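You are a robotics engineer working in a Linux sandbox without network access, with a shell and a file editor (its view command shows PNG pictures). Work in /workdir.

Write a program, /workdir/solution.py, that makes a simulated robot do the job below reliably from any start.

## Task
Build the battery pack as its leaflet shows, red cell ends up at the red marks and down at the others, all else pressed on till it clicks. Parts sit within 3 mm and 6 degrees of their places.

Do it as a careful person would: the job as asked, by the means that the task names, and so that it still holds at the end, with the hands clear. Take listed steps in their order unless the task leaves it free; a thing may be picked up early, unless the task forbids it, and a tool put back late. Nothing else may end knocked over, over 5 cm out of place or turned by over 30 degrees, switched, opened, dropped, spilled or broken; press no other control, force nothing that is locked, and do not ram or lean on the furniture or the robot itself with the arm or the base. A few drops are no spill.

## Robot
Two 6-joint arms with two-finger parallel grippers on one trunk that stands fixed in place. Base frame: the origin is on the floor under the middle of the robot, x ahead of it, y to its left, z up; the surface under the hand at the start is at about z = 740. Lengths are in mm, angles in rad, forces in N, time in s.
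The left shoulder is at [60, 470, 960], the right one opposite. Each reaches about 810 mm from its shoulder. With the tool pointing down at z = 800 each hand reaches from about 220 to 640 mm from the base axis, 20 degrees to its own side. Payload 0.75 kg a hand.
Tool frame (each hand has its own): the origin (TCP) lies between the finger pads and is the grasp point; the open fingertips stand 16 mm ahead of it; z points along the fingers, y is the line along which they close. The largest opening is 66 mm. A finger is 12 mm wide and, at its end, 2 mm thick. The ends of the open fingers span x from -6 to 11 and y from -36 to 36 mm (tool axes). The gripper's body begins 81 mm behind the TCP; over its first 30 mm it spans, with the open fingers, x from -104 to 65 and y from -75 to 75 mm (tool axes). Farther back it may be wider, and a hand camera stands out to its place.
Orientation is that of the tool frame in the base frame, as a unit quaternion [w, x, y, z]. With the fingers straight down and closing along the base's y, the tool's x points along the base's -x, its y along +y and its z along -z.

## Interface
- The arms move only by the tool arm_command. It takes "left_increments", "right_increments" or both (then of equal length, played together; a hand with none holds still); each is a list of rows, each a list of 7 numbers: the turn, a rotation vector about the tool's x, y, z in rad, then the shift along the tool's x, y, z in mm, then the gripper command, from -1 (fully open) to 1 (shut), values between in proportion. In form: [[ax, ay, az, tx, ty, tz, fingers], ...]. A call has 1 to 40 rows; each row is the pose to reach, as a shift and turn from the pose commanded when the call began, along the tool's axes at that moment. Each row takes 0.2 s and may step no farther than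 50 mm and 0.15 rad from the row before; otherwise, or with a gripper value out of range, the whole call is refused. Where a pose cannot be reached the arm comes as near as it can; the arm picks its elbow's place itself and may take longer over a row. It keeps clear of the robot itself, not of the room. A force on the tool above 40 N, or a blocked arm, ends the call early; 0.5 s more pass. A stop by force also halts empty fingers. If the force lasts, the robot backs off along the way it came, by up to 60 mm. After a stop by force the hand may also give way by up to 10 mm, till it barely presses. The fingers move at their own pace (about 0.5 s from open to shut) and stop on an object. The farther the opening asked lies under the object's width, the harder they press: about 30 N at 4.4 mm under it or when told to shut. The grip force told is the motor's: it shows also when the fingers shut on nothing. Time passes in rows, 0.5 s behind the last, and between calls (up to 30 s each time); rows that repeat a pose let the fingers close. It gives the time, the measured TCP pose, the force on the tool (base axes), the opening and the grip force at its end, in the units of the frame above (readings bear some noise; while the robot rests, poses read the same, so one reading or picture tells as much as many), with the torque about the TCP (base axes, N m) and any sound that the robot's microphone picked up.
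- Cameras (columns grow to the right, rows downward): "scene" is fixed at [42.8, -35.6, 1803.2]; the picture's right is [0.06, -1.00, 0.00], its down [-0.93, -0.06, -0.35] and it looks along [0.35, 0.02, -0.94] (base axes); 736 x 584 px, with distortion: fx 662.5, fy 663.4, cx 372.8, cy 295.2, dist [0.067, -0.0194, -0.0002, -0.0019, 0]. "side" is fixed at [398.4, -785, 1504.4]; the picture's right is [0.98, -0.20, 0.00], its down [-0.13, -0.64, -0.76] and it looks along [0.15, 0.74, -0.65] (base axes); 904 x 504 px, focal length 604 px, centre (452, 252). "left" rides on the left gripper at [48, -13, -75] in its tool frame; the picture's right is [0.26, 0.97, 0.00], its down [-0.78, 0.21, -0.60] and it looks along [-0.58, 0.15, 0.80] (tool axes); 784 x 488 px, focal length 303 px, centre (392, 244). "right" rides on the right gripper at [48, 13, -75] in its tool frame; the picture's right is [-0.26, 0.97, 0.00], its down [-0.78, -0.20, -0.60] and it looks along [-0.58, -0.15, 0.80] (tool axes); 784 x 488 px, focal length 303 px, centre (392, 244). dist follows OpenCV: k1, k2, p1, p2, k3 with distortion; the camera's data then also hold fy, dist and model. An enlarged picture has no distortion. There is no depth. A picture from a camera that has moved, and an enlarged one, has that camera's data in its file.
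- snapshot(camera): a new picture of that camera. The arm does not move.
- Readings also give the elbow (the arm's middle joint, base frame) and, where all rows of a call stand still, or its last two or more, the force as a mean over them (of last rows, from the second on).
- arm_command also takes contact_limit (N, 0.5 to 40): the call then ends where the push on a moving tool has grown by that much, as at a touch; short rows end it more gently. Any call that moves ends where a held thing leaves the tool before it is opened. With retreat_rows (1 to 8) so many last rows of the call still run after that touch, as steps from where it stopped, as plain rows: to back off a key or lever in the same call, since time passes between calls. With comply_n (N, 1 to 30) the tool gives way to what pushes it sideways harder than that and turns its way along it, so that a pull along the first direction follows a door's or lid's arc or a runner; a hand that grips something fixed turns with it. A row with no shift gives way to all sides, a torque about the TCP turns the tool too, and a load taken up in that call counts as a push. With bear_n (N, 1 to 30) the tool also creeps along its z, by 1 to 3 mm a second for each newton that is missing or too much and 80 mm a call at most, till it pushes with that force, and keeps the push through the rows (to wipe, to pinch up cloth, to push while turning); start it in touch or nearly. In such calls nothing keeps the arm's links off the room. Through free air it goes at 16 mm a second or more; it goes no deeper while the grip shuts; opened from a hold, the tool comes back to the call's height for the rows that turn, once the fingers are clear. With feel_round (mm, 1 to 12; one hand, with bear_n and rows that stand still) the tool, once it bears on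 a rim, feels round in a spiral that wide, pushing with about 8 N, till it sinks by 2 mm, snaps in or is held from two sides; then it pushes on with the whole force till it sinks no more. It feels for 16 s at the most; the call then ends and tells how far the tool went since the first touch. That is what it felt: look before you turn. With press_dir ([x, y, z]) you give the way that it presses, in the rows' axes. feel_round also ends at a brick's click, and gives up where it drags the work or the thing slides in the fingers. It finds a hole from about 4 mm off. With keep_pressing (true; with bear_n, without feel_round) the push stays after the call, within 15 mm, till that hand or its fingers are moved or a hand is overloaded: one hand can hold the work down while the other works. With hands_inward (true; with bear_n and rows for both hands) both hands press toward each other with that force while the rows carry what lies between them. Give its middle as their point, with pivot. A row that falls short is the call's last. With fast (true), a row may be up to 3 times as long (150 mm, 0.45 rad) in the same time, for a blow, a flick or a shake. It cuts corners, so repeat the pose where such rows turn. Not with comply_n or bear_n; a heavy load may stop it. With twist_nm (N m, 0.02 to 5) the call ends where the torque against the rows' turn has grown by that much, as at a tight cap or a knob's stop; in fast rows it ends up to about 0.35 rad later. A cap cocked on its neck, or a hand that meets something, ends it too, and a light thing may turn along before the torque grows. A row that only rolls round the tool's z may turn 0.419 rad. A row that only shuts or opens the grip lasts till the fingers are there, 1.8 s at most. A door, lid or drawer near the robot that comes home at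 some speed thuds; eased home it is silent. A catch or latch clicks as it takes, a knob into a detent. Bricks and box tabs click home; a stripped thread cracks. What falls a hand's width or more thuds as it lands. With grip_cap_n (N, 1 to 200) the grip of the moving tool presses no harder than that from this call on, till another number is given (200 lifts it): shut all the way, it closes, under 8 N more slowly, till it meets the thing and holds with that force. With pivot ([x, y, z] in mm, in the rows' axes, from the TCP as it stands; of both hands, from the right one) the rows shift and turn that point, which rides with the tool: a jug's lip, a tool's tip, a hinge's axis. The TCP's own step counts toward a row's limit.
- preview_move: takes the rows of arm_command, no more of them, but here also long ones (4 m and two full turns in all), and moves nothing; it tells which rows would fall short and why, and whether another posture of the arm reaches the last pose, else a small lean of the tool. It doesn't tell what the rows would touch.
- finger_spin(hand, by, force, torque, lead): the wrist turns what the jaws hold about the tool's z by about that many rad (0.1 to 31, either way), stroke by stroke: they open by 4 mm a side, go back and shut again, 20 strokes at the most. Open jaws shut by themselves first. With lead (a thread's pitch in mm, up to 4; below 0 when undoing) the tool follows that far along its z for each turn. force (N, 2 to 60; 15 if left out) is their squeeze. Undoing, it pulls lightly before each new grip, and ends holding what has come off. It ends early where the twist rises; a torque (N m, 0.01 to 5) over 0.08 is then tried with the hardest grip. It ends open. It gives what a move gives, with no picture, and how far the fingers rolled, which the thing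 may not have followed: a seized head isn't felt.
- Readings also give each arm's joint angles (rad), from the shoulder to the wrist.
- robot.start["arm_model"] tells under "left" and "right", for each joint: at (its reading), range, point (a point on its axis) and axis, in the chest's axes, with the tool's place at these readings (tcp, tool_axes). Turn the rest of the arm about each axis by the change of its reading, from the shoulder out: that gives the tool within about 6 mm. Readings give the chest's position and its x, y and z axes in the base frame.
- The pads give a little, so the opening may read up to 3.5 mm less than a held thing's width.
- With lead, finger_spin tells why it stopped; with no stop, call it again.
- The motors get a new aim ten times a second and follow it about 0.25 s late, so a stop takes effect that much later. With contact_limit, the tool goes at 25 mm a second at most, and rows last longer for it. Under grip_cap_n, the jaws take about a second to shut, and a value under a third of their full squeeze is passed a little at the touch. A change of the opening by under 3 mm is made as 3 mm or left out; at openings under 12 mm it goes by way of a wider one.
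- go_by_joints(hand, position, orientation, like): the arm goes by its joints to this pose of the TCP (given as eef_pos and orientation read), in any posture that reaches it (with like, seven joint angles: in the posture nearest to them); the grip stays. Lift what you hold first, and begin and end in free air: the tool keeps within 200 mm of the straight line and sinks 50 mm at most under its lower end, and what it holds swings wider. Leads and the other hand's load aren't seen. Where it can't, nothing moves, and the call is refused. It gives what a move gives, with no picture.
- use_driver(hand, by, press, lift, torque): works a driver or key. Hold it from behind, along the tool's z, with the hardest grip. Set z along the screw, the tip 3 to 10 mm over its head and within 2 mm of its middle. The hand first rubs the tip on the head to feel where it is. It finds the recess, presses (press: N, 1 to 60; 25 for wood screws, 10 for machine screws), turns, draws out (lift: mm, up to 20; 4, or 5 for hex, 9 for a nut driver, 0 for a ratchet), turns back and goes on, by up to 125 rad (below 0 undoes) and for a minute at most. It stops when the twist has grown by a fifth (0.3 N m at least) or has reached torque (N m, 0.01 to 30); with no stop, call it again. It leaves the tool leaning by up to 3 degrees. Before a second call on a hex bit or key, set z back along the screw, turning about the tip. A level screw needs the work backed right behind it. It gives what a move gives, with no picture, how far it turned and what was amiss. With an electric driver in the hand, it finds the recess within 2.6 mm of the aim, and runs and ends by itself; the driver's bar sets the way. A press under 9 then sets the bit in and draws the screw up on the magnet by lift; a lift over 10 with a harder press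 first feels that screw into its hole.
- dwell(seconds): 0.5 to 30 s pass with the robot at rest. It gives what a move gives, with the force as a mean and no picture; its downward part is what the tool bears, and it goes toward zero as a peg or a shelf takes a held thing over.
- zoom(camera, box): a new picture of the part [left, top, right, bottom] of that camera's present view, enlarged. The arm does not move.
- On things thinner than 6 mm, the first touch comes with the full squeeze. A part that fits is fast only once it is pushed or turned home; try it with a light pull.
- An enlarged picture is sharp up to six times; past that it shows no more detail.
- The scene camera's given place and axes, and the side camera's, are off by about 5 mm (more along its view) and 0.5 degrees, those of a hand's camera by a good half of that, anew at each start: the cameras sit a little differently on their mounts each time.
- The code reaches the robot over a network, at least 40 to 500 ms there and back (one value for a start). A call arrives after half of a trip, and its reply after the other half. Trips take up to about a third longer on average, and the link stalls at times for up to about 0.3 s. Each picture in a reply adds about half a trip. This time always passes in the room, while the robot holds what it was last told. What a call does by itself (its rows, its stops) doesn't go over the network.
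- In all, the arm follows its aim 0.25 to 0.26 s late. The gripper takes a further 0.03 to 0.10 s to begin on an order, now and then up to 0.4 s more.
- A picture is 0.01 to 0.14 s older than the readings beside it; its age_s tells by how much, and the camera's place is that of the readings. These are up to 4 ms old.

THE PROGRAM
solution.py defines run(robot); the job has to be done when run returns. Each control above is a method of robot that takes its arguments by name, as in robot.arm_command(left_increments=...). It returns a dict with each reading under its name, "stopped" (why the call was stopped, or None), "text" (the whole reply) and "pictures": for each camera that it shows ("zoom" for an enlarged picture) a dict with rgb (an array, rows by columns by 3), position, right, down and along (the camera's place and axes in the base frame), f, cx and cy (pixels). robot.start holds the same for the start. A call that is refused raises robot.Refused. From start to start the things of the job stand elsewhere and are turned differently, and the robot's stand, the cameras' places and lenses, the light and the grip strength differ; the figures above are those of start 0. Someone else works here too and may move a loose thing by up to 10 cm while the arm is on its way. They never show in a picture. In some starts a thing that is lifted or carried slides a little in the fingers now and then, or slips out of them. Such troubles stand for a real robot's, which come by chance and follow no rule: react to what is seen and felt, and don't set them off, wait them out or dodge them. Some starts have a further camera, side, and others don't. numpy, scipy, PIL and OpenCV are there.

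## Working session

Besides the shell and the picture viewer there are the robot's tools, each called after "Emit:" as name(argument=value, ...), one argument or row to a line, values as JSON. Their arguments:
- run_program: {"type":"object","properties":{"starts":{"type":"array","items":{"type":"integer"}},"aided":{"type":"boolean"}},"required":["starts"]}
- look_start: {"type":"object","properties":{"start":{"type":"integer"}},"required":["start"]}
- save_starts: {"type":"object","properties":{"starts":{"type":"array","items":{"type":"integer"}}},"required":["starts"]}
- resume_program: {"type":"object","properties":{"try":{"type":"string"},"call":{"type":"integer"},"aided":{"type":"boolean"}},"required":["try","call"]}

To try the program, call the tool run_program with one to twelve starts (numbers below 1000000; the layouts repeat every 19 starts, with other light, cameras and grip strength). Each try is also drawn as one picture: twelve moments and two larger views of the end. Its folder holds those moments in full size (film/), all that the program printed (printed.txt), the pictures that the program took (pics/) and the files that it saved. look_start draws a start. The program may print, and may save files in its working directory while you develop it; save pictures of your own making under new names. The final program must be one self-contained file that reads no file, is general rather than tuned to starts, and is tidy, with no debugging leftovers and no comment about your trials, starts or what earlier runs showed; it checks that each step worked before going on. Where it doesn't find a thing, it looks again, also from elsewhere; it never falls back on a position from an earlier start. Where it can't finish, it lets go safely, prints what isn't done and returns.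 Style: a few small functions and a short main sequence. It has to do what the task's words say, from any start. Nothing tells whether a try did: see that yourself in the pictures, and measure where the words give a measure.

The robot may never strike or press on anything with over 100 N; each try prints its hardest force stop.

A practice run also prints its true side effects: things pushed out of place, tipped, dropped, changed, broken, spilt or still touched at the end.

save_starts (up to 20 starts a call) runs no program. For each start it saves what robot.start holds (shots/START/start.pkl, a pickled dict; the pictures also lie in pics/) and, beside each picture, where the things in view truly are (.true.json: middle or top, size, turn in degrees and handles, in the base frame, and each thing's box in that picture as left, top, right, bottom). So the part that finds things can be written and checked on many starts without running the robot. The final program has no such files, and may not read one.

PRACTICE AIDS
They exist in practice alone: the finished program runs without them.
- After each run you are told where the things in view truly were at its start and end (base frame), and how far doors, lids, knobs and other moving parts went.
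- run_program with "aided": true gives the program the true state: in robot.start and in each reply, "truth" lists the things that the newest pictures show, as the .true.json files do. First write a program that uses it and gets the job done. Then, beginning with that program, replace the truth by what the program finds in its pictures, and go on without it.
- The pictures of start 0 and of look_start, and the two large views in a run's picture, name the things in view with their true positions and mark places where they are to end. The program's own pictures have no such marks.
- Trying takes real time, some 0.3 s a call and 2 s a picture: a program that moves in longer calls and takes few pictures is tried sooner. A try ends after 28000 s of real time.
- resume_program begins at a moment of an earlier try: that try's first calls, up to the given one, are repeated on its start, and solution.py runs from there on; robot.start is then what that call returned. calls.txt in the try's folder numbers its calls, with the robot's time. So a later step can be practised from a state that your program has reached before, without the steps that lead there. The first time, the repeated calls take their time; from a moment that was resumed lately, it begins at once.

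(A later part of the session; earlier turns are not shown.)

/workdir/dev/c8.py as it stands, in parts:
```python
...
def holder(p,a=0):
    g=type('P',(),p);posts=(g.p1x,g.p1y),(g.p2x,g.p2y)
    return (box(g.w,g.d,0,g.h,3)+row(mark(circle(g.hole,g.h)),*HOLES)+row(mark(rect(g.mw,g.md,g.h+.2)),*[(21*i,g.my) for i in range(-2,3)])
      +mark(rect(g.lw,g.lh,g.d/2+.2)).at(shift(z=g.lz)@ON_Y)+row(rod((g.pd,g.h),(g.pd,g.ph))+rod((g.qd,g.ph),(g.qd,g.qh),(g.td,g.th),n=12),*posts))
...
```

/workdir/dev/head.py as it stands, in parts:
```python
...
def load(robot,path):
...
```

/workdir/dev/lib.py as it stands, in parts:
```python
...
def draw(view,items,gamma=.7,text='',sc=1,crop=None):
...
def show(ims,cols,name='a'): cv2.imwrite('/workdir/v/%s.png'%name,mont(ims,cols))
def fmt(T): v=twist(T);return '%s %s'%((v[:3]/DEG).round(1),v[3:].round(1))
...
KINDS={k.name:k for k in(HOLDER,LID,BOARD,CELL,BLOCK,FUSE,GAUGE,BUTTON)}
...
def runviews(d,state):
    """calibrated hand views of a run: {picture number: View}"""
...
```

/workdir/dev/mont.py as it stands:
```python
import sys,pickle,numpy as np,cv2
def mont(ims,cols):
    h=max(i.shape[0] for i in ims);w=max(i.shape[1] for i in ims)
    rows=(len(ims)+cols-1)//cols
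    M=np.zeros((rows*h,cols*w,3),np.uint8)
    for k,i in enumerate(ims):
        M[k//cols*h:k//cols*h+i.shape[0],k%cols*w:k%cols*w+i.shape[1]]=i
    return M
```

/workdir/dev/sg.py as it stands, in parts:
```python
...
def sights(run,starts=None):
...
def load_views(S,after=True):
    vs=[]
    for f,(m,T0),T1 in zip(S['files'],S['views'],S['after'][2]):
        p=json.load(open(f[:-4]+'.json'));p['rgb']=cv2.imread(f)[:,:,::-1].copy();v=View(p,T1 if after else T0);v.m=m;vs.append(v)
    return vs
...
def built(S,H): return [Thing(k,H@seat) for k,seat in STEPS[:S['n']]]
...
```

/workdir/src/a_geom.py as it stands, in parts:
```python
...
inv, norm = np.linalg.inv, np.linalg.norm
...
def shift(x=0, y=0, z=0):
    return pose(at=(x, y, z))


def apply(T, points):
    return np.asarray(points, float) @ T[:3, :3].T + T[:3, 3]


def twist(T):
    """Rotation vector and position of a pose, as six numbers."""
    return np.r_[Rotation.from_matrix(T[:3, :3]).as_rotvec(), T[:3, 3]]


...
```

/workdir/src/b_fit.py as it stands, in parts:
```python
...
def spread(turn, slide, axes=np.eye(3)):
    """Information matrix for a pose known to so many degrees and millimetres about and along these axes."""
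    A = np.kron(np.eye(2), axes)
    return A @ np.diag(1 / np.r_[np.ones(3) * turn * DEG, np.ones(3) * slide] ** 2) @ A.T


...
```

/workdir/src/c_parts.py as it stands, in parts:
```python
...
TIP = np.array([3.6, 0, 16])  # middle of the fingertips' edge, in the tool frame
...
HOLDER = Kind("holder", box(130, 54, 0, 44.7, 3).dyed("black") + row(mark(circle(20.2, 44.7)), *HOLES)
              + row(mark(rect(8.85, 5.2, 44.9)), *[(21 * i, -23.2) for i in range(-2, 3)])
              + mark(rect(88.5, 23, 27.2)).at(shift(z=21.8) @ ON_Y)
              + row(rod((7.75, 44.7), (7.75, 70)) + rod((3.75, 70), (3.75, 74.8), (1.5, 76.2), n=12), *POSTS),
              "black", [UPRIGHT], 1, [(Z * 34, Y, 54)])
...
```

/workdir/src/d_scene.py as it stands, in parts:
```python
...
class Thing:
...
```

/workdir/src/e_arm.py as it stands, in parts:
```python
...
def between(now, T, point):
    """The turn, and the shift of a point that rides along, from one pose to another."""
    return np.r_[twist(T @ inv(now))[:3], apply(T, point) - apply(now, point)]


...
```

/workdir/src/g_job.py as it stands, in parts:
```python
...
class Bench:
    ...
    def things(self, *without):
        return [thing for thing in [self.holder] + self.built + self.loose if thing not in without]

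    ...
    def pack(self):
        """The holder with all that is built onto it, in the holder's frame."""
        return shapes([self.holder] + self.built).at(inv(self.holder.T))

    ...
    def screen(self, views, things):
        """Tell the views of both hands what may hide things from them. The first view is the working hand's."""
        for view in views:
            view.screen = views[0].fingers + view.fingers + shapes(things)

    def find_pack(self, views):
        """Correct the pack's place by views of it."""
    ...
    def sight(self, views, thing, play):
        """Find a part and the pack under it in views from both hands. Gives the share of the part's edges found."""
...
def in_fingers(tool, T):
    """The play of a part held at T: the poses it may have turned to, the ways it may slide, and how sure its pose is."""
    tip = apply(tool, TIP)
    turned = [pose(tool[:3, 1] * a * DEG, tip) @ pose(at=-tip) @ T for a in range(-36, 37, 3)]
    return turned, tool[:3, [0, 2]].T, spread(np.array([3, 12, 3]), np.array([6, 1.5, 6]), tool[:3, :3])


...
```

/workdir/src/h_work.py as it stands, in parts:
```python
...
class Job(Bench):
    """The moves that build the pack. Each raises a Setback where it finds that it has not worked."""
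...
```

```bash
cd /workdir; cat src/h_work.py; cat dev/head.py; cat mk.sh
```

```text
# ---------------------------------------------------------------- the job

class Job(Bench):
    """The moves that build the pack. Each raises a Setback where it finds that it has not worked."""

    carried = None

    def approach(self, choose):
        """Go over the part of the best plan and look at it, till the plan fits what is seen."""
        for _ in range(4):
            plan = choose()
            arm, thing, before = plan.arm, plan.thing, plan.thing.T
            if plan.score == NEVER:
                raise Setback(f"the {thing.kind.name} is out of reach")
            self.park(self.other(arm))
            above = overhead(plan.start @ plan.grip, thing.kind, plan.grip, self.room().ceiling)
            arm.travel(aimed(raised(above, 15), thing.middle()), self.heights())
            view = arm.look(thing.middle(), norm(thing.kind.size) / 2 + 25)
            self.locate(thing, view)
            change = between(before, thing.T, thing.kind.middle)
            if norm(change[:3]) < 6 * DEG and norm(change[3:]) < 5:
                return plan, inv(before) @ plan.start, view
        raise Setback(f"the {thing.kind.name} is not seen clearly")

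    def take(self, choose):
        """Pick up a part. Gives the plan that it is held by."""
        plan, turn, view = self.approach(choose)
        arm, thing, kind, ceiling = plan.arm, plan.thing, plan.thing.kind, self.room().ceiling
        arm.opening = min(plan.width + 2 * PLAY, 66)
        arm.move(overhead(thing.T @ turn @ plan.grip, kind, plan.grip, ceiling - 20))
        arm.lower(thing.T @ turn @ plan.grip, stop=28)
        near = arm.look(thing.middle(), norm(kind.size) / 2 + 12)
        near.screen += shapes(self.things(thing))
        if refine([near], kind.shape, thing.T, thing.T, spread(3, 3))[1] < .35:
            raise Setback(f"the {kind.name} is gone")
        thing.T = refine([view, near], kind.shape, thing.T, thing.T, spread(3, 3))[0]
        self.failed.append(thing.T @ turn @ plan.grip)
        if arm.lower(self.failed[-1], tolerance=1.5) > 3:
            raise Setback(f"the fingers do not get down to the {kind.name}")
        arm.set_fingers(0)
        plan.grip, self.carried = inv(thing.T @ turn) @ arm.tool(), plan
        arm.load = kind.shape.at(inv(plan.grip))
        self.check_hold(plan)
        arm.rise(overhead(arm.tool(), kind, plan.grip, ceiling)[2, 3] - arm.tool()[2, 3])
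        self.check_hold(plan)
        self.failed.pop()
        return plan

    def check_hold(self, plan):
        if plan.arm.width() < 3:
            self.carried, plan.arm.load = None, NOTHING
            raise Setback(f"the {plan.thing.kind.name} is not in the fingers")
        plan.thing.T = plan.arm.tool() @ inv(plan.grip)

    def carry(self, plan):
        room = self.room(plan.thing)
        plan.arm.travel(overhead(plan.end @ plan.grip, plan.thing.kind, plan.grip, room.ceiling), room.heights)
        self.check_hold(plan)

    def regrip(self, plan, give):
        """Take over the grip that the part is seen to be held by. Tells whether it still suits the plan's end."""
        kind = plan.thing.kind
        plan.grip = inv(plan.thing.T) @ plan.arm.tool()
        plan.arm.load = kind.shape.at(inv(plan.grip))
        held = kind.held_by([plan.grip], [plan.width], [0])
        options = self.room(plan.thing).rate(held, plan.end, slack=kind.drop + give)
        scores = options.scores[self.arms.index(plan.arm), :, 0]
        best = 0 if scores[0] > scores.max() - 1 else scores.argmax()
        plan.gap = options.gaps[best, 0] * (kind.drop > 0)
        plan.end, moved = options.poses[best], best > 0
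        if moved:
            self.carry(plan)
        return scores[best] > NEVER

    def let_go(self, plan):
        plan.arm.set_fingers(max(plan.width, plan.arm.width()) + 2 * PLAY)
        self.carried, plan.arm.load = None, NOTHING
        plan.arm.rise(max(self.room().ceiling - apply(plan.arm.tool(), TIP)[2], 40))
        plan.arm.set_fingers(NARROW)

    def lay_down(self, plan):
        """Put a held part on a free place."""
        arm, thing = plan.arm, plan.thing
        self.carry(plan)
        view, before = arm.look(thing.middle(), norm(thing.kind.size) / 2 + 15), thing.T
        if self.find_part([view], thing, in_fingers(arm.tool(), thing.T)) < .5:
            thing.T = before
        plan.grip = inv(thing.T) @ arm.tool()
        arm.lower(raised(plan.end @ plan.grip, -1.5), gate=1.5, tolerance=3)
        thing.T = arm.tool() @ inv(plan.grip)
        self.let_go(plan)
        thing.T = shift(*between(plan.end, thing.T, thing.kind.middle)[3:5]) @ plan.end

    def watch(self, arm, thing, place, lookouts):
        """Views of a part and its place: by the hand that works there, and by the other one from each lookout."""
        watcher, spot = self.other(arm), (thing.middle() + place[:3, 3]) / 2
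        radius = max(norm(spot - place[:3, 3]) + 25, thing.kind.size[0] / 2, 42)
        views = [arm.look(spot, radius)]
        for T in lookouts:
            watcher.travel(T, self.heights())
            views.append(watcher.look(spot, radius))
        lookouts.reverse()
        return views

    def aim_at_seat(self, plan, lookouts):
        """See how the held part lies over its seat. Gives the tool's pose there, and the part's leading point."""
        arm, thing, seat = plan.arm, plan.thing, inv(self.holder.T) @ plan.end
        self.check_hold(plan)
        if self.sight(self.watch(arm, thing, plan.end, lookouts), thing, in_fingers(arm.tool(), thing.T)) < .45:
            raise Setback(f"the {thing.kind.name} is not seen in the fingers")
        plan.end = self.holder.T @ seat
        if not self.regrip(plan, 3):
            raise Setback(f"the {thing.kind.name} has slid too far in the fingers")
        nose = [*plan.end[:2, 3], apply(plan.end, thing.kind.corners)[:, 2].min()]
        return plan.end @ plan.grip, apply(inv(plan.end @ plan.grip), nose)

    def insert(self, plan):
        """Bring a held part into its seat, pressing it home unless it is a cell."""
        arm, kind = plan.arm, plan.thing.kind
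        self.carry(plan)
        lookouts = self.lookouts(self.other(arm), plan.end[:3, 3], plan.end @ plan.grip)
        watch = lookouts if kind in (BOARD, LID) else lookouts[:1]
        for attempt in range(6):
            arm.heard = ""
            tool, nose = self.aim_at_seat(plan, watch)
            if -arm.miss(tool, nose)[5] > kind.lead + 16:
                arm.lower(tool, nose, kind.lead + 10, kind.lead)
                tool, nose = self.aim_at_seat(plan, watch)
            left = arm.lower(tool, nose, plan.gap, kind.lead, kind.leeway)
            if kind is CELL and left < kind.lead - 12 or kind is not CELL and arm.press(nose, 24 + 4 * (attempt > 1)):
                break
            if -arm.miss(tool, nose)[5] < .8:
                break
            arm.rise(kind.lead + 14 + arm.miss(tool, nose)[5])
            watch = lookouts if attempt else watch
        else:
            self.failed.append(tool)
            raise Setback(f"the {kind.name} does not go in")
        self.let_go(plan)
        self.confirm(arm, plan.thing, inv(self.holder.T) @ plan.end, lookouts)

    def confirm(self, arm, thing, seat, lookouts):
        """Check that a part sits in its seat, from a second place if need be, and count it as built."""
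        for watch in (lookouts[:1], lookouts):
            thing.T = place = self.holder.T @ seat
            share = self.sight(self.watch(arm, thing, place, watch), thing, in_seat(place))
            off = between(self.holder.T @ seat, thing.T, thing.kind.middle)
            if share > .4 and norm(off[3:]) < 2.5 and norm(off[:2]) < 5 * DEG:
                thing.T = self.holder.T @ seat
                self.loose.remove(thing)
                return self.built.append(thing)
            arm.travel(aimed(raised(arm.tool(), 40), place[:3, 3]), self.heights())
        raise Setback(f"the {thing.kind.name} is not in its place")

    def clear_the_back(self):
        """Fetch the parts that the grown pack would bar the way to, and put back the holder if it had to go for that."""
        def aside(thing):
            seats = [self.site @ seat for kind, seat in STEPS if kind is thing.kind and thing in cut]
            there = Room(self.arms, self.survey.fixed).rate(thing.kind, seats[0], slack=thing.kind.drop) if seats else None
            return relay(thing, self.room(thing), self.barred(*(other for other in cut if other is not thing)), there)

        for _ in range(14):
            cut = self.cut_off()
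            if cut:
                first = min(cut, key=lambda thing: len(self.blockers(thing)))
                things = [other for other in self.blockers(first) if other not in cut] or [first]
                self.lay_down(self.take(lambda: max(map(aside, things), key=lambda plan: plan.score > NEVER)))
            elif norm(between(self.site, self.holder.T, HOLDER.middle) * [100, 100, 100, 1, 1, 1]) > 20:
                self.lay_down(self.take(lambda: self.plan([self.holder], self.site)))
            else:
                return
        raise Setback("the parts behind the holder do not come free")

    def fit(self, kind, seat):
        """Do one step of the leaflet, by way of a free place where no grip suits both ends."""
        def choose():
            things = [thing for thing in self.loose if thing.kind is kind]
            if not things:
                raise Setback(f"no {kind.name} is in sight")
            right_way_up = [thing for thing in things if kind is not CELL or thing.T[2, 2] * seat[2, 2] > -.5]
            return self.plan(right_way_up or things, level(self.holder.T) @ seat)

        for _ in range(4):
            plan = self.take(choose)
            if plan.final:
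                return self.insert(plan)
            self.lay_down(plan)
        raise Setback(f"no grip suits the {kind.name}")

    def put_away(self):
        """Lay down what is held, and take both hands out of the way."""
        for arm in self.arms:
            if apply(arm.tool(), TIP)[2] < MAT + 120:
                if not self.carried or self.carried.arm is not arm:
                    arm.set_fingers(max(arm.opening, NARROW))
                arm.rise(MAT + 135 - apply(arm.tool(), TIP)[2])
        plan = self.carried
        if plan:
            self.park(self.other(plan.arm))
            kind, room = plan.thing.kind, self.room(plan.thing)
            places = room.free_places(kind, self.barred()) + [plan.start]
            options = room.rate(kind.held_by([plan.grip], [plan.width], [0]), places, slack=6)
            scores = options.scores[self.arms.index(plan.arm), :, 0]
            plan.end = options.poses[scores.argmax()] if scores.max() > NEVER else plan.start
            self.lay_down(plan)
        self.park(*self.arms)

    def persist(self, tries, action, *details):
        """Do something; after a setback, clear the hands, look over the table and try anew."""
        for attempt in range(tries):
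            try:
                if attempt:
                    self.put_away()
                if attempt and self.survey:
                    self.take_stock()
                return action(*details)
            except (Setback, self.robot.Refused) as setback:
                print("setback:", setback)
        raise Setback("too many setbacks")


def run(robot):
    job = Job(robot)
    try:
        job.persist(4, job.get_ready)
        job.persist(8, job.clear_the_back)
        for kind, seat in STEPS:
            job.persist(8, job.fit, kind, seat)
    except Setback:
        print("not done:", ", ".join(kind.name for kind, _ in STEPS[len(job.built):]))
    try:
        job.put_away()
    except (Setback, robot.Refused) as setback:
        print("the hands are not clear:", setback)


# ================= dev
import pickle, time
LOG=[];NOW=[0];real_run=run
class Spy:
    def __init__(s,r,n=0): s.r=r;s.start=r.start;s.Refused=r.Refused;s.n=n;s.m=0
    def __getattr__(s,name):
        def f(**k):
            s.m+=1
            try: r=getattr(s.r,name)(**k)
            except s.Refused as e: LOG.append((s.n,'refused '+name,k,dict(text=str(e)),s.m));log('refused',name,str(e)[:100]);raise
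            s.n+=1;LOG.append((s.n,name,k,{a:b for a,b in r.items() if a!='pictures'},s.m));NOW[0]=r.get('t',NOW[0])
            if r.get('stopped') or 'out of reach' in r['text']: log('!! stopped',name,r.get('stopped'),'reach'*('out of reach' in r['text']))
            if 'heard:' in r['text']: log('   heard',r['text'].partition('heard:')[2].split('\n')[0][:50])
            return r
        return f
np.set_printoptions(suppress=True,linewidth=200,precision=1)
def fmt(T): v=twist(T);return '%s %s'%((v[:3]/DEG).round(1),v[3:].round(1))
def desc(T): return 'lean%.0f head%.0f cam%s tiltY%.0f'%(np.degrees(np.arccos(-T[2,2])),np.degrees(np.arctan2(T[1,2],T[0,2])),'up' if T[2,0]>.2 else 'dn' if T[2,0]<-.2 else 'side',np.degrees(np.arcsin(T[2,1])))
KINDS={k.name:k for k in(HOLDER,LID,BOARD,CELL,BLOCK,FUSE,GAUGE,BUTTON)}
def save(job,plan=None):
    pk=lambda ts:[(t.kind.name,t.T) for t in ts]
    d=dict(n=job.robot.n,arms=[{k:v for k,v in a.__dict__.items() if k in('errors','opening','aim','mount')} for a in job.arms],holder=job.holder.T,built=pk(job.built),loose=pk(job.loose),
       correction=job.correction,site=job.site)
    if plan: d['plan']=dict(plan.__dict__,arm=job.arms.index(plan.arm),thing=job.things().index(plan.thing))
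    else: d['survey']={k:getattr(job.survey,k) for k in('ground','fixed','table')}
    pickle.dump(d,open('state%d.pkl'%d['n'],'wb'))
def load(robot,path):
    import types
    d=pickle.load(open(path,'rb'));robot.n=d['n'];job=Job.__new__(Job);job.robot=robot;job.arms=[];job.failed=[]
    st=pickle.load(open('/workdir/shots/0/start.pkl','rb'))
    for h,a in zip(('left','right'),d['arms']):
        arm=Arm(types.SimpleNamespace(start=st),h);arm.robot=robot;arm.__dict__.update(a);job.arms.append(arm)
    r=robot.start if 'left_width' in robot.start else robot.r.dwell(seconds=.5)
    if r is not robot.start: robot.n+=1
    for a in job.arms: a.reply=r
    up=lambda ts:[Thing(KINDS[n],T) for n,T in ts]
    job.holder=Thing(HOLDER,d['holder']);job.built=up(d['built']);job.loose=up(d['loose']);job.correction=d['correction'];job.site=d.get('site',d['holder']);job.survey=types.SimpleNamespace(**d['survey'])
    return job
def dev_main(robot): real_run(robot)
def run(robot):
    robot=Spy(robot)
    try: dev_main(robot)
    except Exception:
        import traceback;t=traceback.format_exc();log(t);print(t.strip().split('\n')[-1][:150])
    finally: pickle.dump(LOG,open('log.pkl','wb'))
def overlay(view,items,text=''):
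    im=(255*(view.rgb[:,:,::-1]/255)**.7).astype(np.uint8).copy();keep=view.screen
    for k,(shape,T,screen) in enumerate(items):
        view.screen=keep if screen is None else screen
        _,uv,n,l=view.edges(shape,T);t=n@[[0,-1],[1,0]]*l[:,None]*.2
        for a,b in zip(uv-t,uv+t): cv2.line(im,tuple((a*16).astype(int)),tuple((b*16).astype(int)),[(255,0,255),(0,255,0),(255,255,0)][k%3],1,cv2.LINE_AA,4)
    view.screen=keep;cv2.putText(im,'%d %s'%(view.m,text),(5,18),0,.6,(0,0,255),2);cv2.imwrite('o%03d.jpg'%view.m,im)
def log(*a):
    with open('dev.txt','a') as f: f.write(' '.join(map(str,(LOG[-1][0] if LOG else '','%ds'%NOW[0],*a)))+'\n')
def wrap(cls,name,after,before=None):
    f=getattr(cls,name)
    def g(*a,**k):
        n0=len(LOG);b=before(*a,**k) if before else None
        try: r=f(*a,**k)
        except Setback as e: log(name,'SETBACK',e);raise
        after(r,b if before else len(LOG)-n0,*a,**k);return r
    setattr(cls,name,g)
def _take(p,n,job,*a): log('TAKEN',p.thing.kind.name,p.arm.hand,'final' if p.final else 'relay','%.1f'%p.score,'w',p.width,p.arm.width(),desc(p.start@p.grip),p.start[:3,3].round(),'->',desc(p.end@p.grip),p.end[:3,3].round(),'tip',apply(p.grip,TIP));save(job,p)
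wrap(Job,'take',_take)
def _look(r,n,arm,*a): r.m=LOG[-1][4]
wrap(Arm,'look',_look)
wrap(Arm,'sink',lambda r,n,arm,miss,point,drop,rough:open('sink.txt','a').write('%s %s %s drop %.1f %s F %s %s\n'%(LOG[-1][0],miss[:3]/DEG,miss[3:],drop,'R'*bool(rough),r[arm.hand+'_ft_force'],r['text'].partition('heard:')[2][:30].strip())))
wrap(Arm,'lower',lambda r,n,arm,T,point=TIP,*a,**k:log('   lower',n,arm.miss(T,point)[:3]/DEG,arm.miss(T,point)[3:],arm.reply[arm.hand+'_ft_force']))
wrap(Arm,'press',lambda r,n,arm,*a,**k:log('   press',n,r,*['%s'%(np.array(l[3][arm.hand+'_eef_pos'])-LOG[-n-1][3].get(arm.hand+'_eef_pos',0)) for l in LOG[len(LOG)-n:]]))
def _locate(r,T,job,thing,view): log('  locate',thing.kind.name,'q%.2f'%r,thing.middle(),'moved',between(T,thing.T,thing.kind.middle)*[57,57,57,1,1,1],[view.m]);overlay(view,[(thing.kind.shape,thing.T,None)],'locate')
wrap(Job,'locate',_locate,lambda job,thing,view:thing.T)
def _sight(r,b,job,views,thing,*a):
    hands=job.arms[0].fingers()+job.arms[1].fingers();base=job.base(thing.kind)
    log('  sight q%.2f'%r,'part',between(b[0],thing.T,thing.kind.middle)*[57,57,57,1,1,1],'pack',between(b[1],job.holder.T,HOLDER.middle)*[57,57,57,1,1,1],[v.m for v in views])
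    pickle.dump(dict(views=[(v.m,T) for v,T in zip(views,b[2])],hands=[(a.tool(),a.width()) for a in job.arms],holder=b[1],kind=thing.kind.name,T=b[0],args=a,n=len(job.built),after=(thing.T,job.holder.T,[v.T for v in views])),open('sight%d.pkl'%views[0].m,'wb'))
    for v in views: overlay(v,[(thing.kind.shape,thing.T,hands+shapes(job.things(thing))),(base.kind.shape,base.T,hands+shapes(job.things(base)))],'sight')
wrap(Job,'sight',_sight,lambda job,views,thing,*a:(thing.T,job.holder.T,[v.T for v in views]))
wrap(Job,'confirm',lambda r,n,job,arm,thing,*a:log('BUILT',len(job.built),thing.kind.name))
wrap(Job,'lay_down',lambda r,n,job,p:log('LAID',p.thing.kind.name,p.thing.middle()))
def _stock(r,n,job): log('STOCK holder',fmt(job.holder.T),*['%s%s'%(t.kind.name[:2],t.middle().round().astype(int)) for t in job.loose]);save(job)
wrap(Job,'take_stock',_stock)
_cal=calibrate
def calibrate(arms,holder,heights):
    try: _cal(arms,holder,heights)
    except Setback as e: log('calibrate SETBACK',e);raise
    log('CALIBRATED',*[a.errors*np.r_[[57.3]*9,1,1,1] for a in arms],fmt(holder.T))
for _n in('insert','fit','put_away','clear_the_back','get_ready'): wrap(Job,_n,lambda *a,**k:0)
cd /workdir; cat src/*.py dev/head.py dev/$1.py > solution.py; python -m py_compile solution.py
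```

```bash
cd /workdir; cat dev/r3.py dev/sg.py dev/ed.py dev/o.py dev/d.sh; ls runs | tail -12
```

```text
from sg import *
run=int(sys.argv[1]);Ss=sights(run,[int(a) for a in sys.argv[2].split(',')]);VV={}
sel=eval(sys.argv[3]) if len(sys.argv)>3 else (lambda S:True)
ims=[]
for S in Ss:
    if not sel(S): continue
    if S['s'] not in VV: VV[S['s']]=runviews(S['d'],S['state'])
    vs=load_views(S,False)
    for v in vs: v.fingers=VV[S['s']][v.m].screen
    tool=VV[S['s']][S['m']].tool;w=[w for T,w in S['hands'] if norm(T[:3,3]-tool[:3,3])<5][0]
    job=Job.__new__(Job);job.holder=Thing(HOLDER,S['holder']);job.built=built(S,S['holder']);th=Thing(KINDS[S['kind']],S['T']);job.loose=[th]
    held=len(S['args'][0])==11 if len(S['args'])>1 else len(S['args'][0][0])>12
    t0=time.time();q=job.sight(vs,th,in_fingers(tool,th.T) if held else in_seat(th.T))
    k=[57,57,57,1,1,1];rel=inv(job.holder.T)@th.T;old=inv(S['after'][1])@S['after'][0]
    print(S['s'],S['m'],S['kind'][:4],'H' if held else 'C','q%.2f'%q,'moved',(between(S['T'],th.T,th.kind.middle)*k).round(1),'vs old',(between(old,rel,th.kind.middle)*k).round(1),'%.1fs'%(time.time()-t0))
    job.screen(vs,job.things(th))
    ims+=[draw(v,[(th.kind.shape,th.T)],sc=.5,text=str(v.m)) for v in vs[:2]]
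show(ims[:12],4)
from opt import *
def sights(run,starts=None):
    out=[]
    for d in sorted(glob.glob('/workdir/runs/%03d_*'%run)):
        s=int(d.split('start')[1].split('_')[0])
        if starts and s not in starts: continue
        Zs=zooms(d);states={int(f.split('state')[1][:-4]):f for f in glob.glob(d+'/state*.pkl')};L=pickle.load(open(d+'/log.pkl','rb'));n_of={l[4]:l[0] for l in L}
        for f in sorted(glob.glob(d+'/sight*.pkl'),key=lambda f:int(f.split('sight')[1][:-4])):
            S=pickle.load(open(f,'rb'));S['d']=d;S['s']=s;S['m']=S['views'][0][0];S['files']=[Zs[m] for m,_ in S['views']]
            S['state']=states[max(n for n in states if n<=n_of[S['m']])];out.append(S)
    return out
def load_views(S,after=True):
    vs=[]
    for f,(m,T0),T1 in zip(S['files'],S['views'],S['after'][2]):
        p=json.load(open(f[:-4]+'.json'));p['rgb']=cv2.imread(f)[:,:,::-1].copy();v=View(p,T1 if after else T0);v.m=m;vs.append(v)
    return vs
def hands(S): return sum((lib.fingers(w).at(T) for T,w in S['hands']),NOTHING)
def built(S,H): return [Thing(k,H@seat) for k,seat in STEPS[:S['n']]]
def items_for(Ss,kind,as_base=False):
    items=[];poses={}
    for S in Ss:
        H=S['after'][1];things=[Thing(HOLDER,H)]+built(S,H)+[Thing(KINDS[S['kind']],S['after'][0])]
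        mine=[t for t in (things if as_base else things[-1:]) if t.kind is kind]
        if not mine: continue
        for v in load_views(S):
            v.screen=hands(S)+shapes(t for t in things if t is not mine[-1]);items.append(dict(view=v,arg=0,key=(S['s'],S['m'])))
        poses[S['s'],S['m']]=mine[-1].T
    return items,poses
def G(p): return type('P',(),p)
def crops(items,poses,s,idx,r=130,sc=1.5,cols=5):
    show([draw(items[i]['view'],[(s,poses[items[i]['key']])],sc=sc,crop=(apply(poses[items[i]['key']],s.corners().mean(0)),r),text=str(items[i]['view'].m)) for i in idx],cols)
def sub(p,a,b):
    p='/workdir/'+p;s=open(p).read();assert s.count(a)==1,(p,a,s.count(a));open(p,'w').write(s.replace(a,b))
def span(p,a,b,new):
    p='/workdir/'+p;s=open(p).read();assert s.count(a)==1,(p,a,s.count(a));i=s.index(a);j=s.index(b,i+1) if b else len(s);open(p,'w').write(s[:i]+new+s[j:])
import sys,cv2,glob
sys.path.insert(0,'/workdir/dev')
from mont import mont
d=sorted(glob.glob('/workdir/runs/%03d_*'%int(sys.argv[1].split(':')[0])+('start%s*'%sys.argv[1].split(':')[1] if ':' in sys.argv[1] else '')))[0]
cols=int(sys.argv[2]);sc=float(sys.argv[3]);ims=[]
for n in sys.argv[4:]:
    f=glob.glob(d+'/o%03d.jpg'%int(n)) or glob.glob(d+'/pics/%03d_*.png'%int(n))
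    ims.append(cv2.resize(cv2.imread(f[0]),None,fx=sc,fy=sc,interpolation=cv2.INTER_AREA))
cv2.imwrite('/workdir/v/a.png',mont(ims,cols))
#!/bin/bash
# d.sh RUN START [grep args]
f=$(ls -d /workdir/runs/$(printf %03d $1)_*start$2* | head -1); shift; shift
if [ $# -gt 0 ]; then grep -E "$@" $f/dev.txt; else cat $f/dev.txt; fi
022_start56
023_start1
024_start45
025_start46
026_start31
026_start32
026_start35
026_start37
027_start31
027_start32
027_start35
027_start37
```

View /workdir/v/a.png

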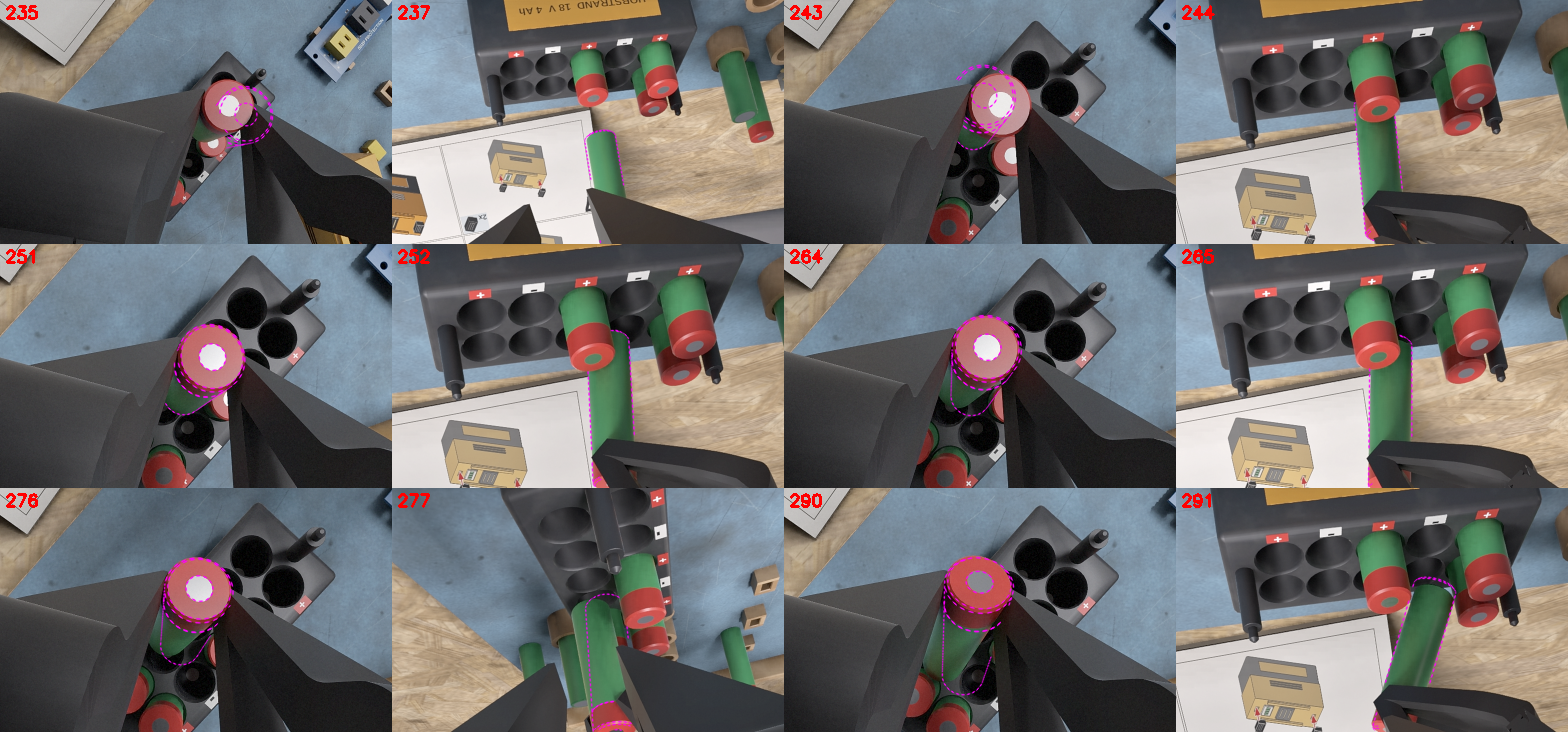

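```bash
cd /workdir/dev; cat lib.py; bash d.sh 27 37 | sed -n 18,50p | cut -c1-220
cat > r4.py <<'E'
from sg import *
run,s,m=map(int,sys.argv[1:4])
S=[S for S in sights(run,[s]) if S['m']==m][0];VV=runviews(S['d'],S['state'])
vs=load_views(S,False)
for v in vs: v.fingers=VV[v.m].screen
tool=VV[m].tool
job=Job.__new__(Job);job.holder=Thing(HOLDER,S['holder']);job.built=built(S,S['holder']);th=Thing(KINDS[S['kind']],S['T']);job.loose=[th]
job.find_pack(vs)
print('grip',fmt(inv(th.T)@tool) if 'fmt' in dir() else twist(inv(th.T)@tool))
job.screen(vs,[])
ims=[draw(v,[(th.kind.shape,th.T),(job.pack(),job.holder.T)],sc=1,text=str(v.m)) for v in vs]
show(ims,2)
E
python r4.py 27 37 235
```

```text
import sys,glob,json,pickle,time
sys.path.insert(0,'/workdir/dev')
from mont import mont
for _f in sorted(glob.glob('/workdir/src/*.py')): exec(compile(open(_f).read(),_f,'exec'))
np.set_printoptions(suppress=True,linewidth=200,precision=2)
def rundir(n): return sorted(glob.glob('/workdir/runs/%03d_*'%n))[0]
def pic(run,n):
    f=glob.glob(rundir(run)+'/pics/%03d_*.png'%n)[0];p=json.load(open(f[:-4]+'.json'));p['rgb']=cv2.imread(f)[:,:,::-1].copy();return p
def draw(view,items,gamma=.7,text='',sc=1,crop=None):
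    im=(255*(view.rgb[:,:,::-1]/255)**gamma).astype(np.uint8).copy()
    if sc!=1: im=cv2.resize(im,None,fx=sc,fy=sc,interpolation=cv2.INTER_CUBIC if sc>1 else cv2.INTER_AREA)
    for k,(shape,T) in enumerate(items):
        _,uv,n,l=view.edges(shape,T);t=n@[[0,-1],[1,0]]*l[:,None]*.25
        for a,b in zip(uv-t,uv+t): cv2.line(im,tuple((((a+.5)*sc-.5)*16).astype(int)),tuple((((b+.5)*sc-.5)*16).astype(int)),[(255,0,255),(0,255,0),(255,255,0),(0,0,255)][k%4],1,cv2.LINE_AA,4)
    if crop is not None:
        u,v=(view.project(crop[0])*sc).astype(int);r=crop[1];im=np.pad(im,((r,r),(r,r),(0,0)));u=np.clip(u,0,im.shape[1]-2*r);v=np.clip(v,0,im.shape[0]-2*r);im=im[v:v+2*r,u:u+2*r].copy()
    cv2.putText(im,text,(5,18),0,.55,(0,0,255),2)
    return im
def show(ims,cols,name='a'): cv2.imwrite('/workdir/v/%s.png'%name,mont(ims,cols))
def fmt(T): v=twist(T);return '%s %s'%((v[:3]/DEG).round(1),v[3:].round(1))
def rdir(n,s=None): return sorted(glob.glob('/workdir/runs/%03d_*%s'%(n,'' if s is None else 'start%d*'%s)))[0]
def rpic(d,n):
    f=glob.glob(d+'/pics/%03d_*.png'%n)[0];p=json.load(open(f[:-4]+'.json'));p['rgb']=cv2.imread(f)[:,:,::-1].copy();return p
KINDS={k.name:k for k in(HOLDER,LID,BOARD,CELL,BLOCK,FUSE,GAUGE,BUTTON)}
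import types
def runviews(d,state):
    """calibrated hand views of a run: {picture number: View}"""
    L=pickle.load(open(d+'/log.pkl','rb'));S=pickle.load(open(state,'rb'));st=pickle.load(open('/workdir/shots/0/start.pkl','rb'));arms={}
    for h,a in zip(('left','right'),S['arms']):
        arm=Arm(types.SimpleNamespace(start=st),h);arm.__dict__.update(a);arms[h]=arm
    out={};files=sorted(glob.glob(d+'/pics/*_zoom.png'))[-sum(l[1]=='zoom' for l in L):];files=dict(zip([l[4] for l in L if l[1]=='zoom'],files))
    for n,name,k,r,m in L:
        if 'left_width' in r:
            for a in arms.values(): a.reply=r
        if name=='zoom' and k['camera'] in arms:
            a=arms[k['camera']];p=rpic(d,int(files[m].split('/')[-1].split('_')[0]));v=View(p,a.camera(p,a.joints()),a.fingers());v.tool=v.T@inv(a.mount@untwist(a.errors[6:]));v.hand=a.hand;v.m=m;out[m]=v
    return out
def zooms(d):
    L=pickle.load(open(d+'/log.pkl','rb'));files=sorted(glob.glob(d+'/pics/*_zoom.png'));ms=[l[4] for l in L if l[1]=='zoom'];return dict(zip(ms[::-1],files[::-1]))
151 166s    lower 4 [0.1 0.  0.1] [ -0.2  -0.  -49.6] [1.7, -0.2, 2.7]
153 166s   sight q0.83 part [ 0.4  0.3  0.4 -1.  -0.9  0.1] pack [ 0.1  0.1 -0.  -0.1 -0.1  0.1] [152, 153]
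160 173s    lower 7 [-0.5  0.1 -0.7] [ -1.    0.5 -18.4] [2.4, -0.4, 2.7]
166 179s   sight q0.83 part [-0.1  0.6  0.3  0.1 -0.3  0.3] pack [ 0.1  0.1 -0.4  0.2 -0.3  0.3] [165, 166]
166 179s BUILT 2 cell
169 184s   locate cell q0.90 [595.3 123.  784.5] moved [-0.2 -0.1 -6.  -1.4 -2.4  0.8] [169]
171 186s   locate cell q0.78 [496.6 185.6 784.4] moved [-0.9  0.2 -2.3 -0.3 -2.8  0.8] [171]
175 190s    lower 3 [-0.  -0.6 -0.2] [  1.4  -0.3 -26.6] [-1.7, 1.4, 2.8]
183 196s    lower 7 [0.1 0.3 0. ] [ 0.6 -0.7  1.5] [-5.0, 0.7, 1.4]
186 200s TAKEN cell left final 6.8 w 18.4 17.0 lean30 head-101 camdn tiltY0 [497. 188. 784.] -> lean30 head-60 camdn tiltY0 [501. -30. 788.] tip [-0.7 -2.  16.1]
191 205s   sight q0.82 part [ 0.9 -0.3  1.6 -1.1  0.3  0.2] pack [-0.3 -0.  -0.2  0.6  0.1 -0.9] [189, 191]
195 211s    lower 4 [-0.5 -0.4  0.3] [  2.8  -0.9 -46. ] [-9.8, 10.6, -0.2]
197 211s   sight q0.85 part [ 0.1  0.1  0.2 -0.7  0.   0.1] pack [ 0.1  0.1 -0.  -0.6  0.3  0.4] [196, 197]
209 222s    lower 12 [-0.3  0.5 -0.1] [-0.4  0.1 -0.6] [-8.0, 8.5, 8.3]
215 229s   sight q0.86 part [ 0.  -0.1 -0.2 -0.3 -0.5  0.6] pack [-0.1 -0.  -0.2 -0.3 -0.1 -0.1] [214, 215]
215 229s BUILT 3 cell
218 236s   locate cell q0.82 [598.5 234.1 784.5] moved [-0.3 -0.4  3.4 -0.9 -3.1  0.9] [218]
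222 240s    lower 3 [ 0.1  0.4 -0.1] [ -1.1   0.5 -29. ] [-1.5, 1.0, 3.1]
229 245s    lower 6 [ 0.  -0.2  0.1] [ 1.2  0.1 -0.3] [-3.0, 0.8, 2.6]
232 250s TAKEN cell left final 5.4 w 18.4 16.8 lean37 head-58 camup tiltY0 [599. 237. 784.] -> lean38 head-60 camup tiltY0 [522. -30. 788.] tip [-0.6 -2.8 18.3]
237 254s   sight q0.47 part [-6.   2.4  0.2  2.2 -0.6 -0.1] pack [-0.  -0.2 -0.1  0.5 -0.5  0.3] [235, 237]
242 260s    lower 5 [0.7 0.7 0.1] [ -1.    0.4 -49. ] [0.6, -1.5, 2.2]
244 260s   sight q0.49 part [-5.4 -5.6 -0.8 -0.9 -6.9 -3. ] pack [ 0.   0.2  0.3 -0.2  1.  -0.1] [243, 244]
248 266s    lower 4 [7.6 3.9 0.9] [ -3.3   6.5 -37.1] [2.0, -0.5, 12.0]
252 268s   sight q0.47 part [ 0.9  5.2 -0.4 -2.6  0.1  0.6] pack [ 0.2  0.  -0.1 -0.1 -0.   0.3] [251, 252]
261 278s    lower 9 [3.9 3.  0.3] [ -5.4   6.7 -36.7] [0.0, -1.5, 12.2]
267 284s   sight q0.39 part [-0.8  1.6 -0.5 -1.1 -0.6  0.3] pack [-0.1  0.1  0.1  0.  -0.3 -0.3] [264, 265, 267]
273 292s    lower 6 [4.3 2.4 0.9] [ -6.3   8.6 -37.2] [-0.1, -2.1, 12.7]
279 297s   sight q0.38 part [-1.3  1.7  0.2 -0.9 -1.2  1.4] pack [-0.  -0.1 -0.   0.2 -0.1  0.3] [276, 277, 279]
287 307s    lower 8 [4.9 1.1 0.5] [ -6.6   9.7 -28.1] [-3.3, 2.7, 15.0]
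293 313s   sight q0.32 part [22.6 11.5  3.7 -5.4 11.7  1.9] pack [ 0.   0.2  0.6 -0.4  0.2 -0. ] [290, 291, 293]
293 313s insert SETBACK the cell is not seen in the fingers
293 313s fit SETBACK the cell is not seen in the fingers
grip [ 106.3 -105.2   36.1] [ 3.7 10.  28.6]
```

View /workdir/v/a.png

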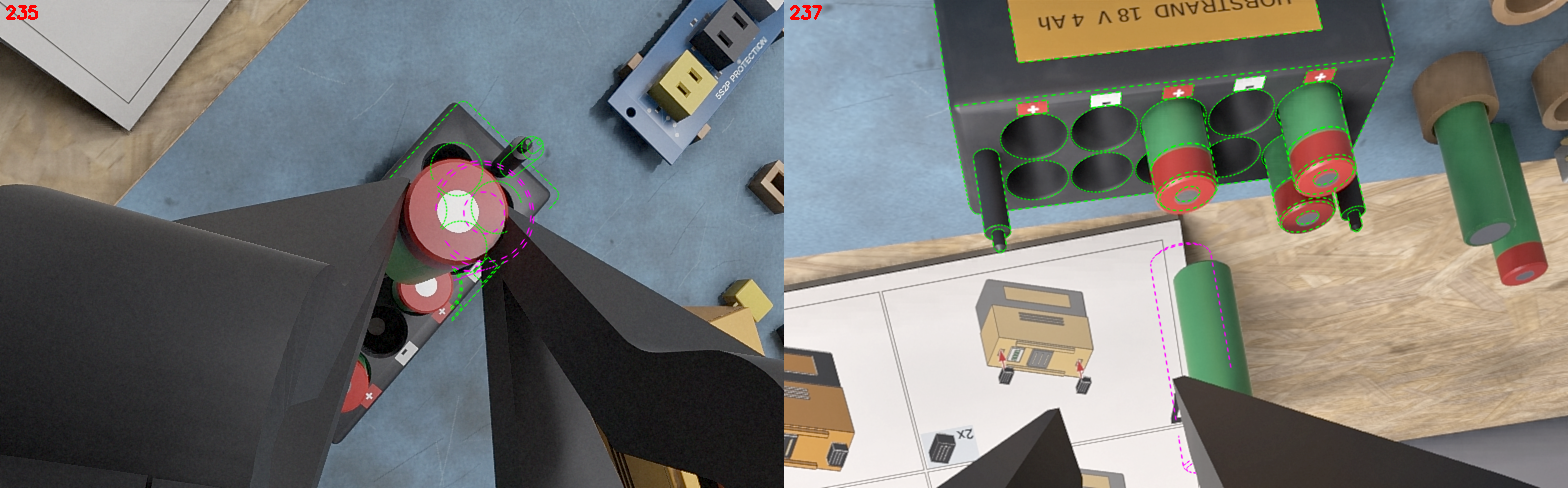

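```bash
cd /workdir/dev; cat > r5.py <<'E'
from sg import *
run=int(sys.argv[1]);Ss=sights(run,[int(a) for a in sys.argv[2].split(',')]);VV={}
sel=eval(sys.argv[3]) if len(sys.argv)>3 else (lambda S:True)
ims=[];first={}
for S in Ss:
    held=len(S['args'][0])==11 if len(S['args'])>1 else len(S['args'][0][0])>12
    if not sel(S) or not held: continue
    if S['s'] not in VV: VV[S['s']]=runviews(S['d'],S['state'])
    vs=load_views(S,False)
    for v in vs: v.fingers=VV[S['s']][v.m].screen
    tool=VV[S['s']][S['m']].tool
    st=pickle.load(open(S['state'],'rb'));G0=st['plan']['grip']
    T0=tool@inv(G0);mid=apply(inv(G0),KINDS[S['kind']].middle)
    T0=tool@shift(y=-mid[1])@inv(G0)
    job=Job.__new__(Job);job.holder=Thing(HOLDER,S['holder']);job.built=built(S,S['holder']);th=Thing(KINDS[S['kind']],T0);job.loose=[th]
    g,ax,info=in_fingers(tool,th.T)
    t0=time.time();q=job.sight(vs,th,(g,ax,spread(np.array([6,12,6]),np.array([6,3,6]),tool[:3,:3])))
    P=inv(tool)@th.T;P0=inv(tool)@T0
    d=between(P0,P,apply(inv(P0),TIP))
    print(S['s'],S['m'],S['kind'][:4],'q%.2f'%q,'y0 %.1f'%mid[1],'in tool',(d*[57,57,57,1,1,1]).round(1),'axis.y %.1f'%(57*P[1,2]),'was %.1f'%(57*P0[1,2]))
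    job.screen(vs,job.things(th))
    ims+=[draw(v,[(th.kind.shape,th.T)],sc=.5,text=str(v.m)) for v in vs[:2]]
show(ims[:12],4)
E
python r5.py 27 37
```

```text
37 97 cell q0.67 y0 0.1 in tool [ 0.7 -0.5  2.5  1.1 -0.2 -3.2] axis.y 0.3 was 1.0
37 104 cell q0.81 y0 0.1 in tool [ 3.  -0.9  5.8  1.5 -0.2 -4. ] axis.y 0.6 was 1.0
37 145 cell q0.49 y0 -0.1 in tool [ 4.2 -0.1  6.   1.6 -1.3 -0.7] axis.y -0.1 was 0.3
37 152 cell q0.76 y0 -0.1 in tool [ 1.   0.2  1.8  1.4 -1.  -0.2] axis.y -0.0 was 0.3
37 189 cell q0.74 y0 0.7 in tool [ 2.7  0.8  5.8  1.7 -1.  -1.2] axis.y -0.5 was 0.1
37 196 cell q0.77 y0 0.7 in tool [-1.   0.8 -0.7  1.6 -0.8 -1. ] axis.y -0.4 was 0.1
37 235 cell q0.54 y0 -0.6 in tool [ 1.5 -2.1 -0.6  0.7 -1.5 -3.7] axis.y 0.9 was 0.0
37 243 cell q0.74 y0 -0.6 in tool [ 2.4  0.1 -1.5 -0.5 -1.  -0.5] axis.y 1.0 was 0.0
37 251 cell q0.81 y0 -0.6 in tool [ 3.2 -3.8 -4.  -0.8 -1.1 -1.1] axis.y -0.0 was 0.0
37 264 cell q0.66 y0 -0.6 in tool [-2.3 -4.3  3.   0.1 -0.9 -2.5] axis.y 0.2 was 0.0
37 276 cell q0.50 y0 -0.6 in tool [ 1.8 -7.5 -2.  -1.2 -1.  -1.4] axis.y 0.1 was 0.0
37 290 cell q0.42 y0 -0.6 in tool [ -4.  -20.9   3.4  -2.3  -0.5  -2.7] axis.y -0.1 was 0.0
37 344 cell q0.57 y0 0.5 in tool [ 2.9 -0.1 -3.6 -1.2 -0.6 -0.3] axis.y -0.9 was -1.0
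37 351 cell q0.70 y0 0.5 in tool [ 3.7 -0.1 -5.1 -1.1 -0.6 -0.3] axis.y -1.2 was -1.0
37 386 cell q0.81 y0 -0.2 in tool [ 6.6 -0.7  9.7  1.9 -1.8 -2.9] axis.y 0.2 was 1.0
37 393 cell q0.78 y0 -0.2 in tool [ 2.  -0.1  3.5  1.3 -1.2 -1.8] axis.y 0.3 was 1.0
37 466 cell q0.67 y0 -2.6 in tool [-2.8  0.5  1.7  2.  -1.4 -2.3] axis.y 1.2 was 1.6
37 473 cell q0.71 y0 -2.6 in tool [ 2.4  0.9 -2.8  2.1 -1.6 -2.7] axis.y 0.9 was 1.6
37 507 cell q0.51 y0 -0.4 in tool [-2.8 -0.1  3.3 -1.3 -0.5  4.3] axis.y 0.9 was 0.1
37 514 cell q0.61 y0 -0.4 in tool [-0.3 -1.  -0.3 -1.6 -0.7  4.5] axis.y 0.5 was 0.1
37 526 cell q0.60 y0 -0.4 in tool [ 0.3 -2.4 -0.4 -1.9 -0.8  4.4] axis.y 0.1 was 0.1
37 532 cell q0.60 y0 -0.4 in tool [-1.  -2.3  2.  -1.9 -0.7  4.5] axis.y -0.1 was 0.1
37 570 cell q0.61 y0 -0.5 in tool [ 1.   2.4  0.2 -0.6 -0.4  1.7] axis.y -0.5 was 0.1
37 577 cell q0.73 y0 -0.5 in tool [ 0.6  0.4  0.6  0.6 -0.7  1. ] axis.y 0.1 was 0.1
37 612 cell q0.35 y0 -1.5 in tool [-1.1 -1.1 -0.   0.8  0.3 -0.4] axis.y 0.7 was -0.2
37 619 cell q0.60 y0 -1.5 in tool [-0.4 -0.   0.3 -0.2 -0.9  0.5] axis.y -0.1 was -0.2
37 632 cell q0.59 y0 -1.5 in tool [ 2.2 -2.5 -3.2 -0.6 -1.   0.4] axis.y -0.0 was -0.2
```

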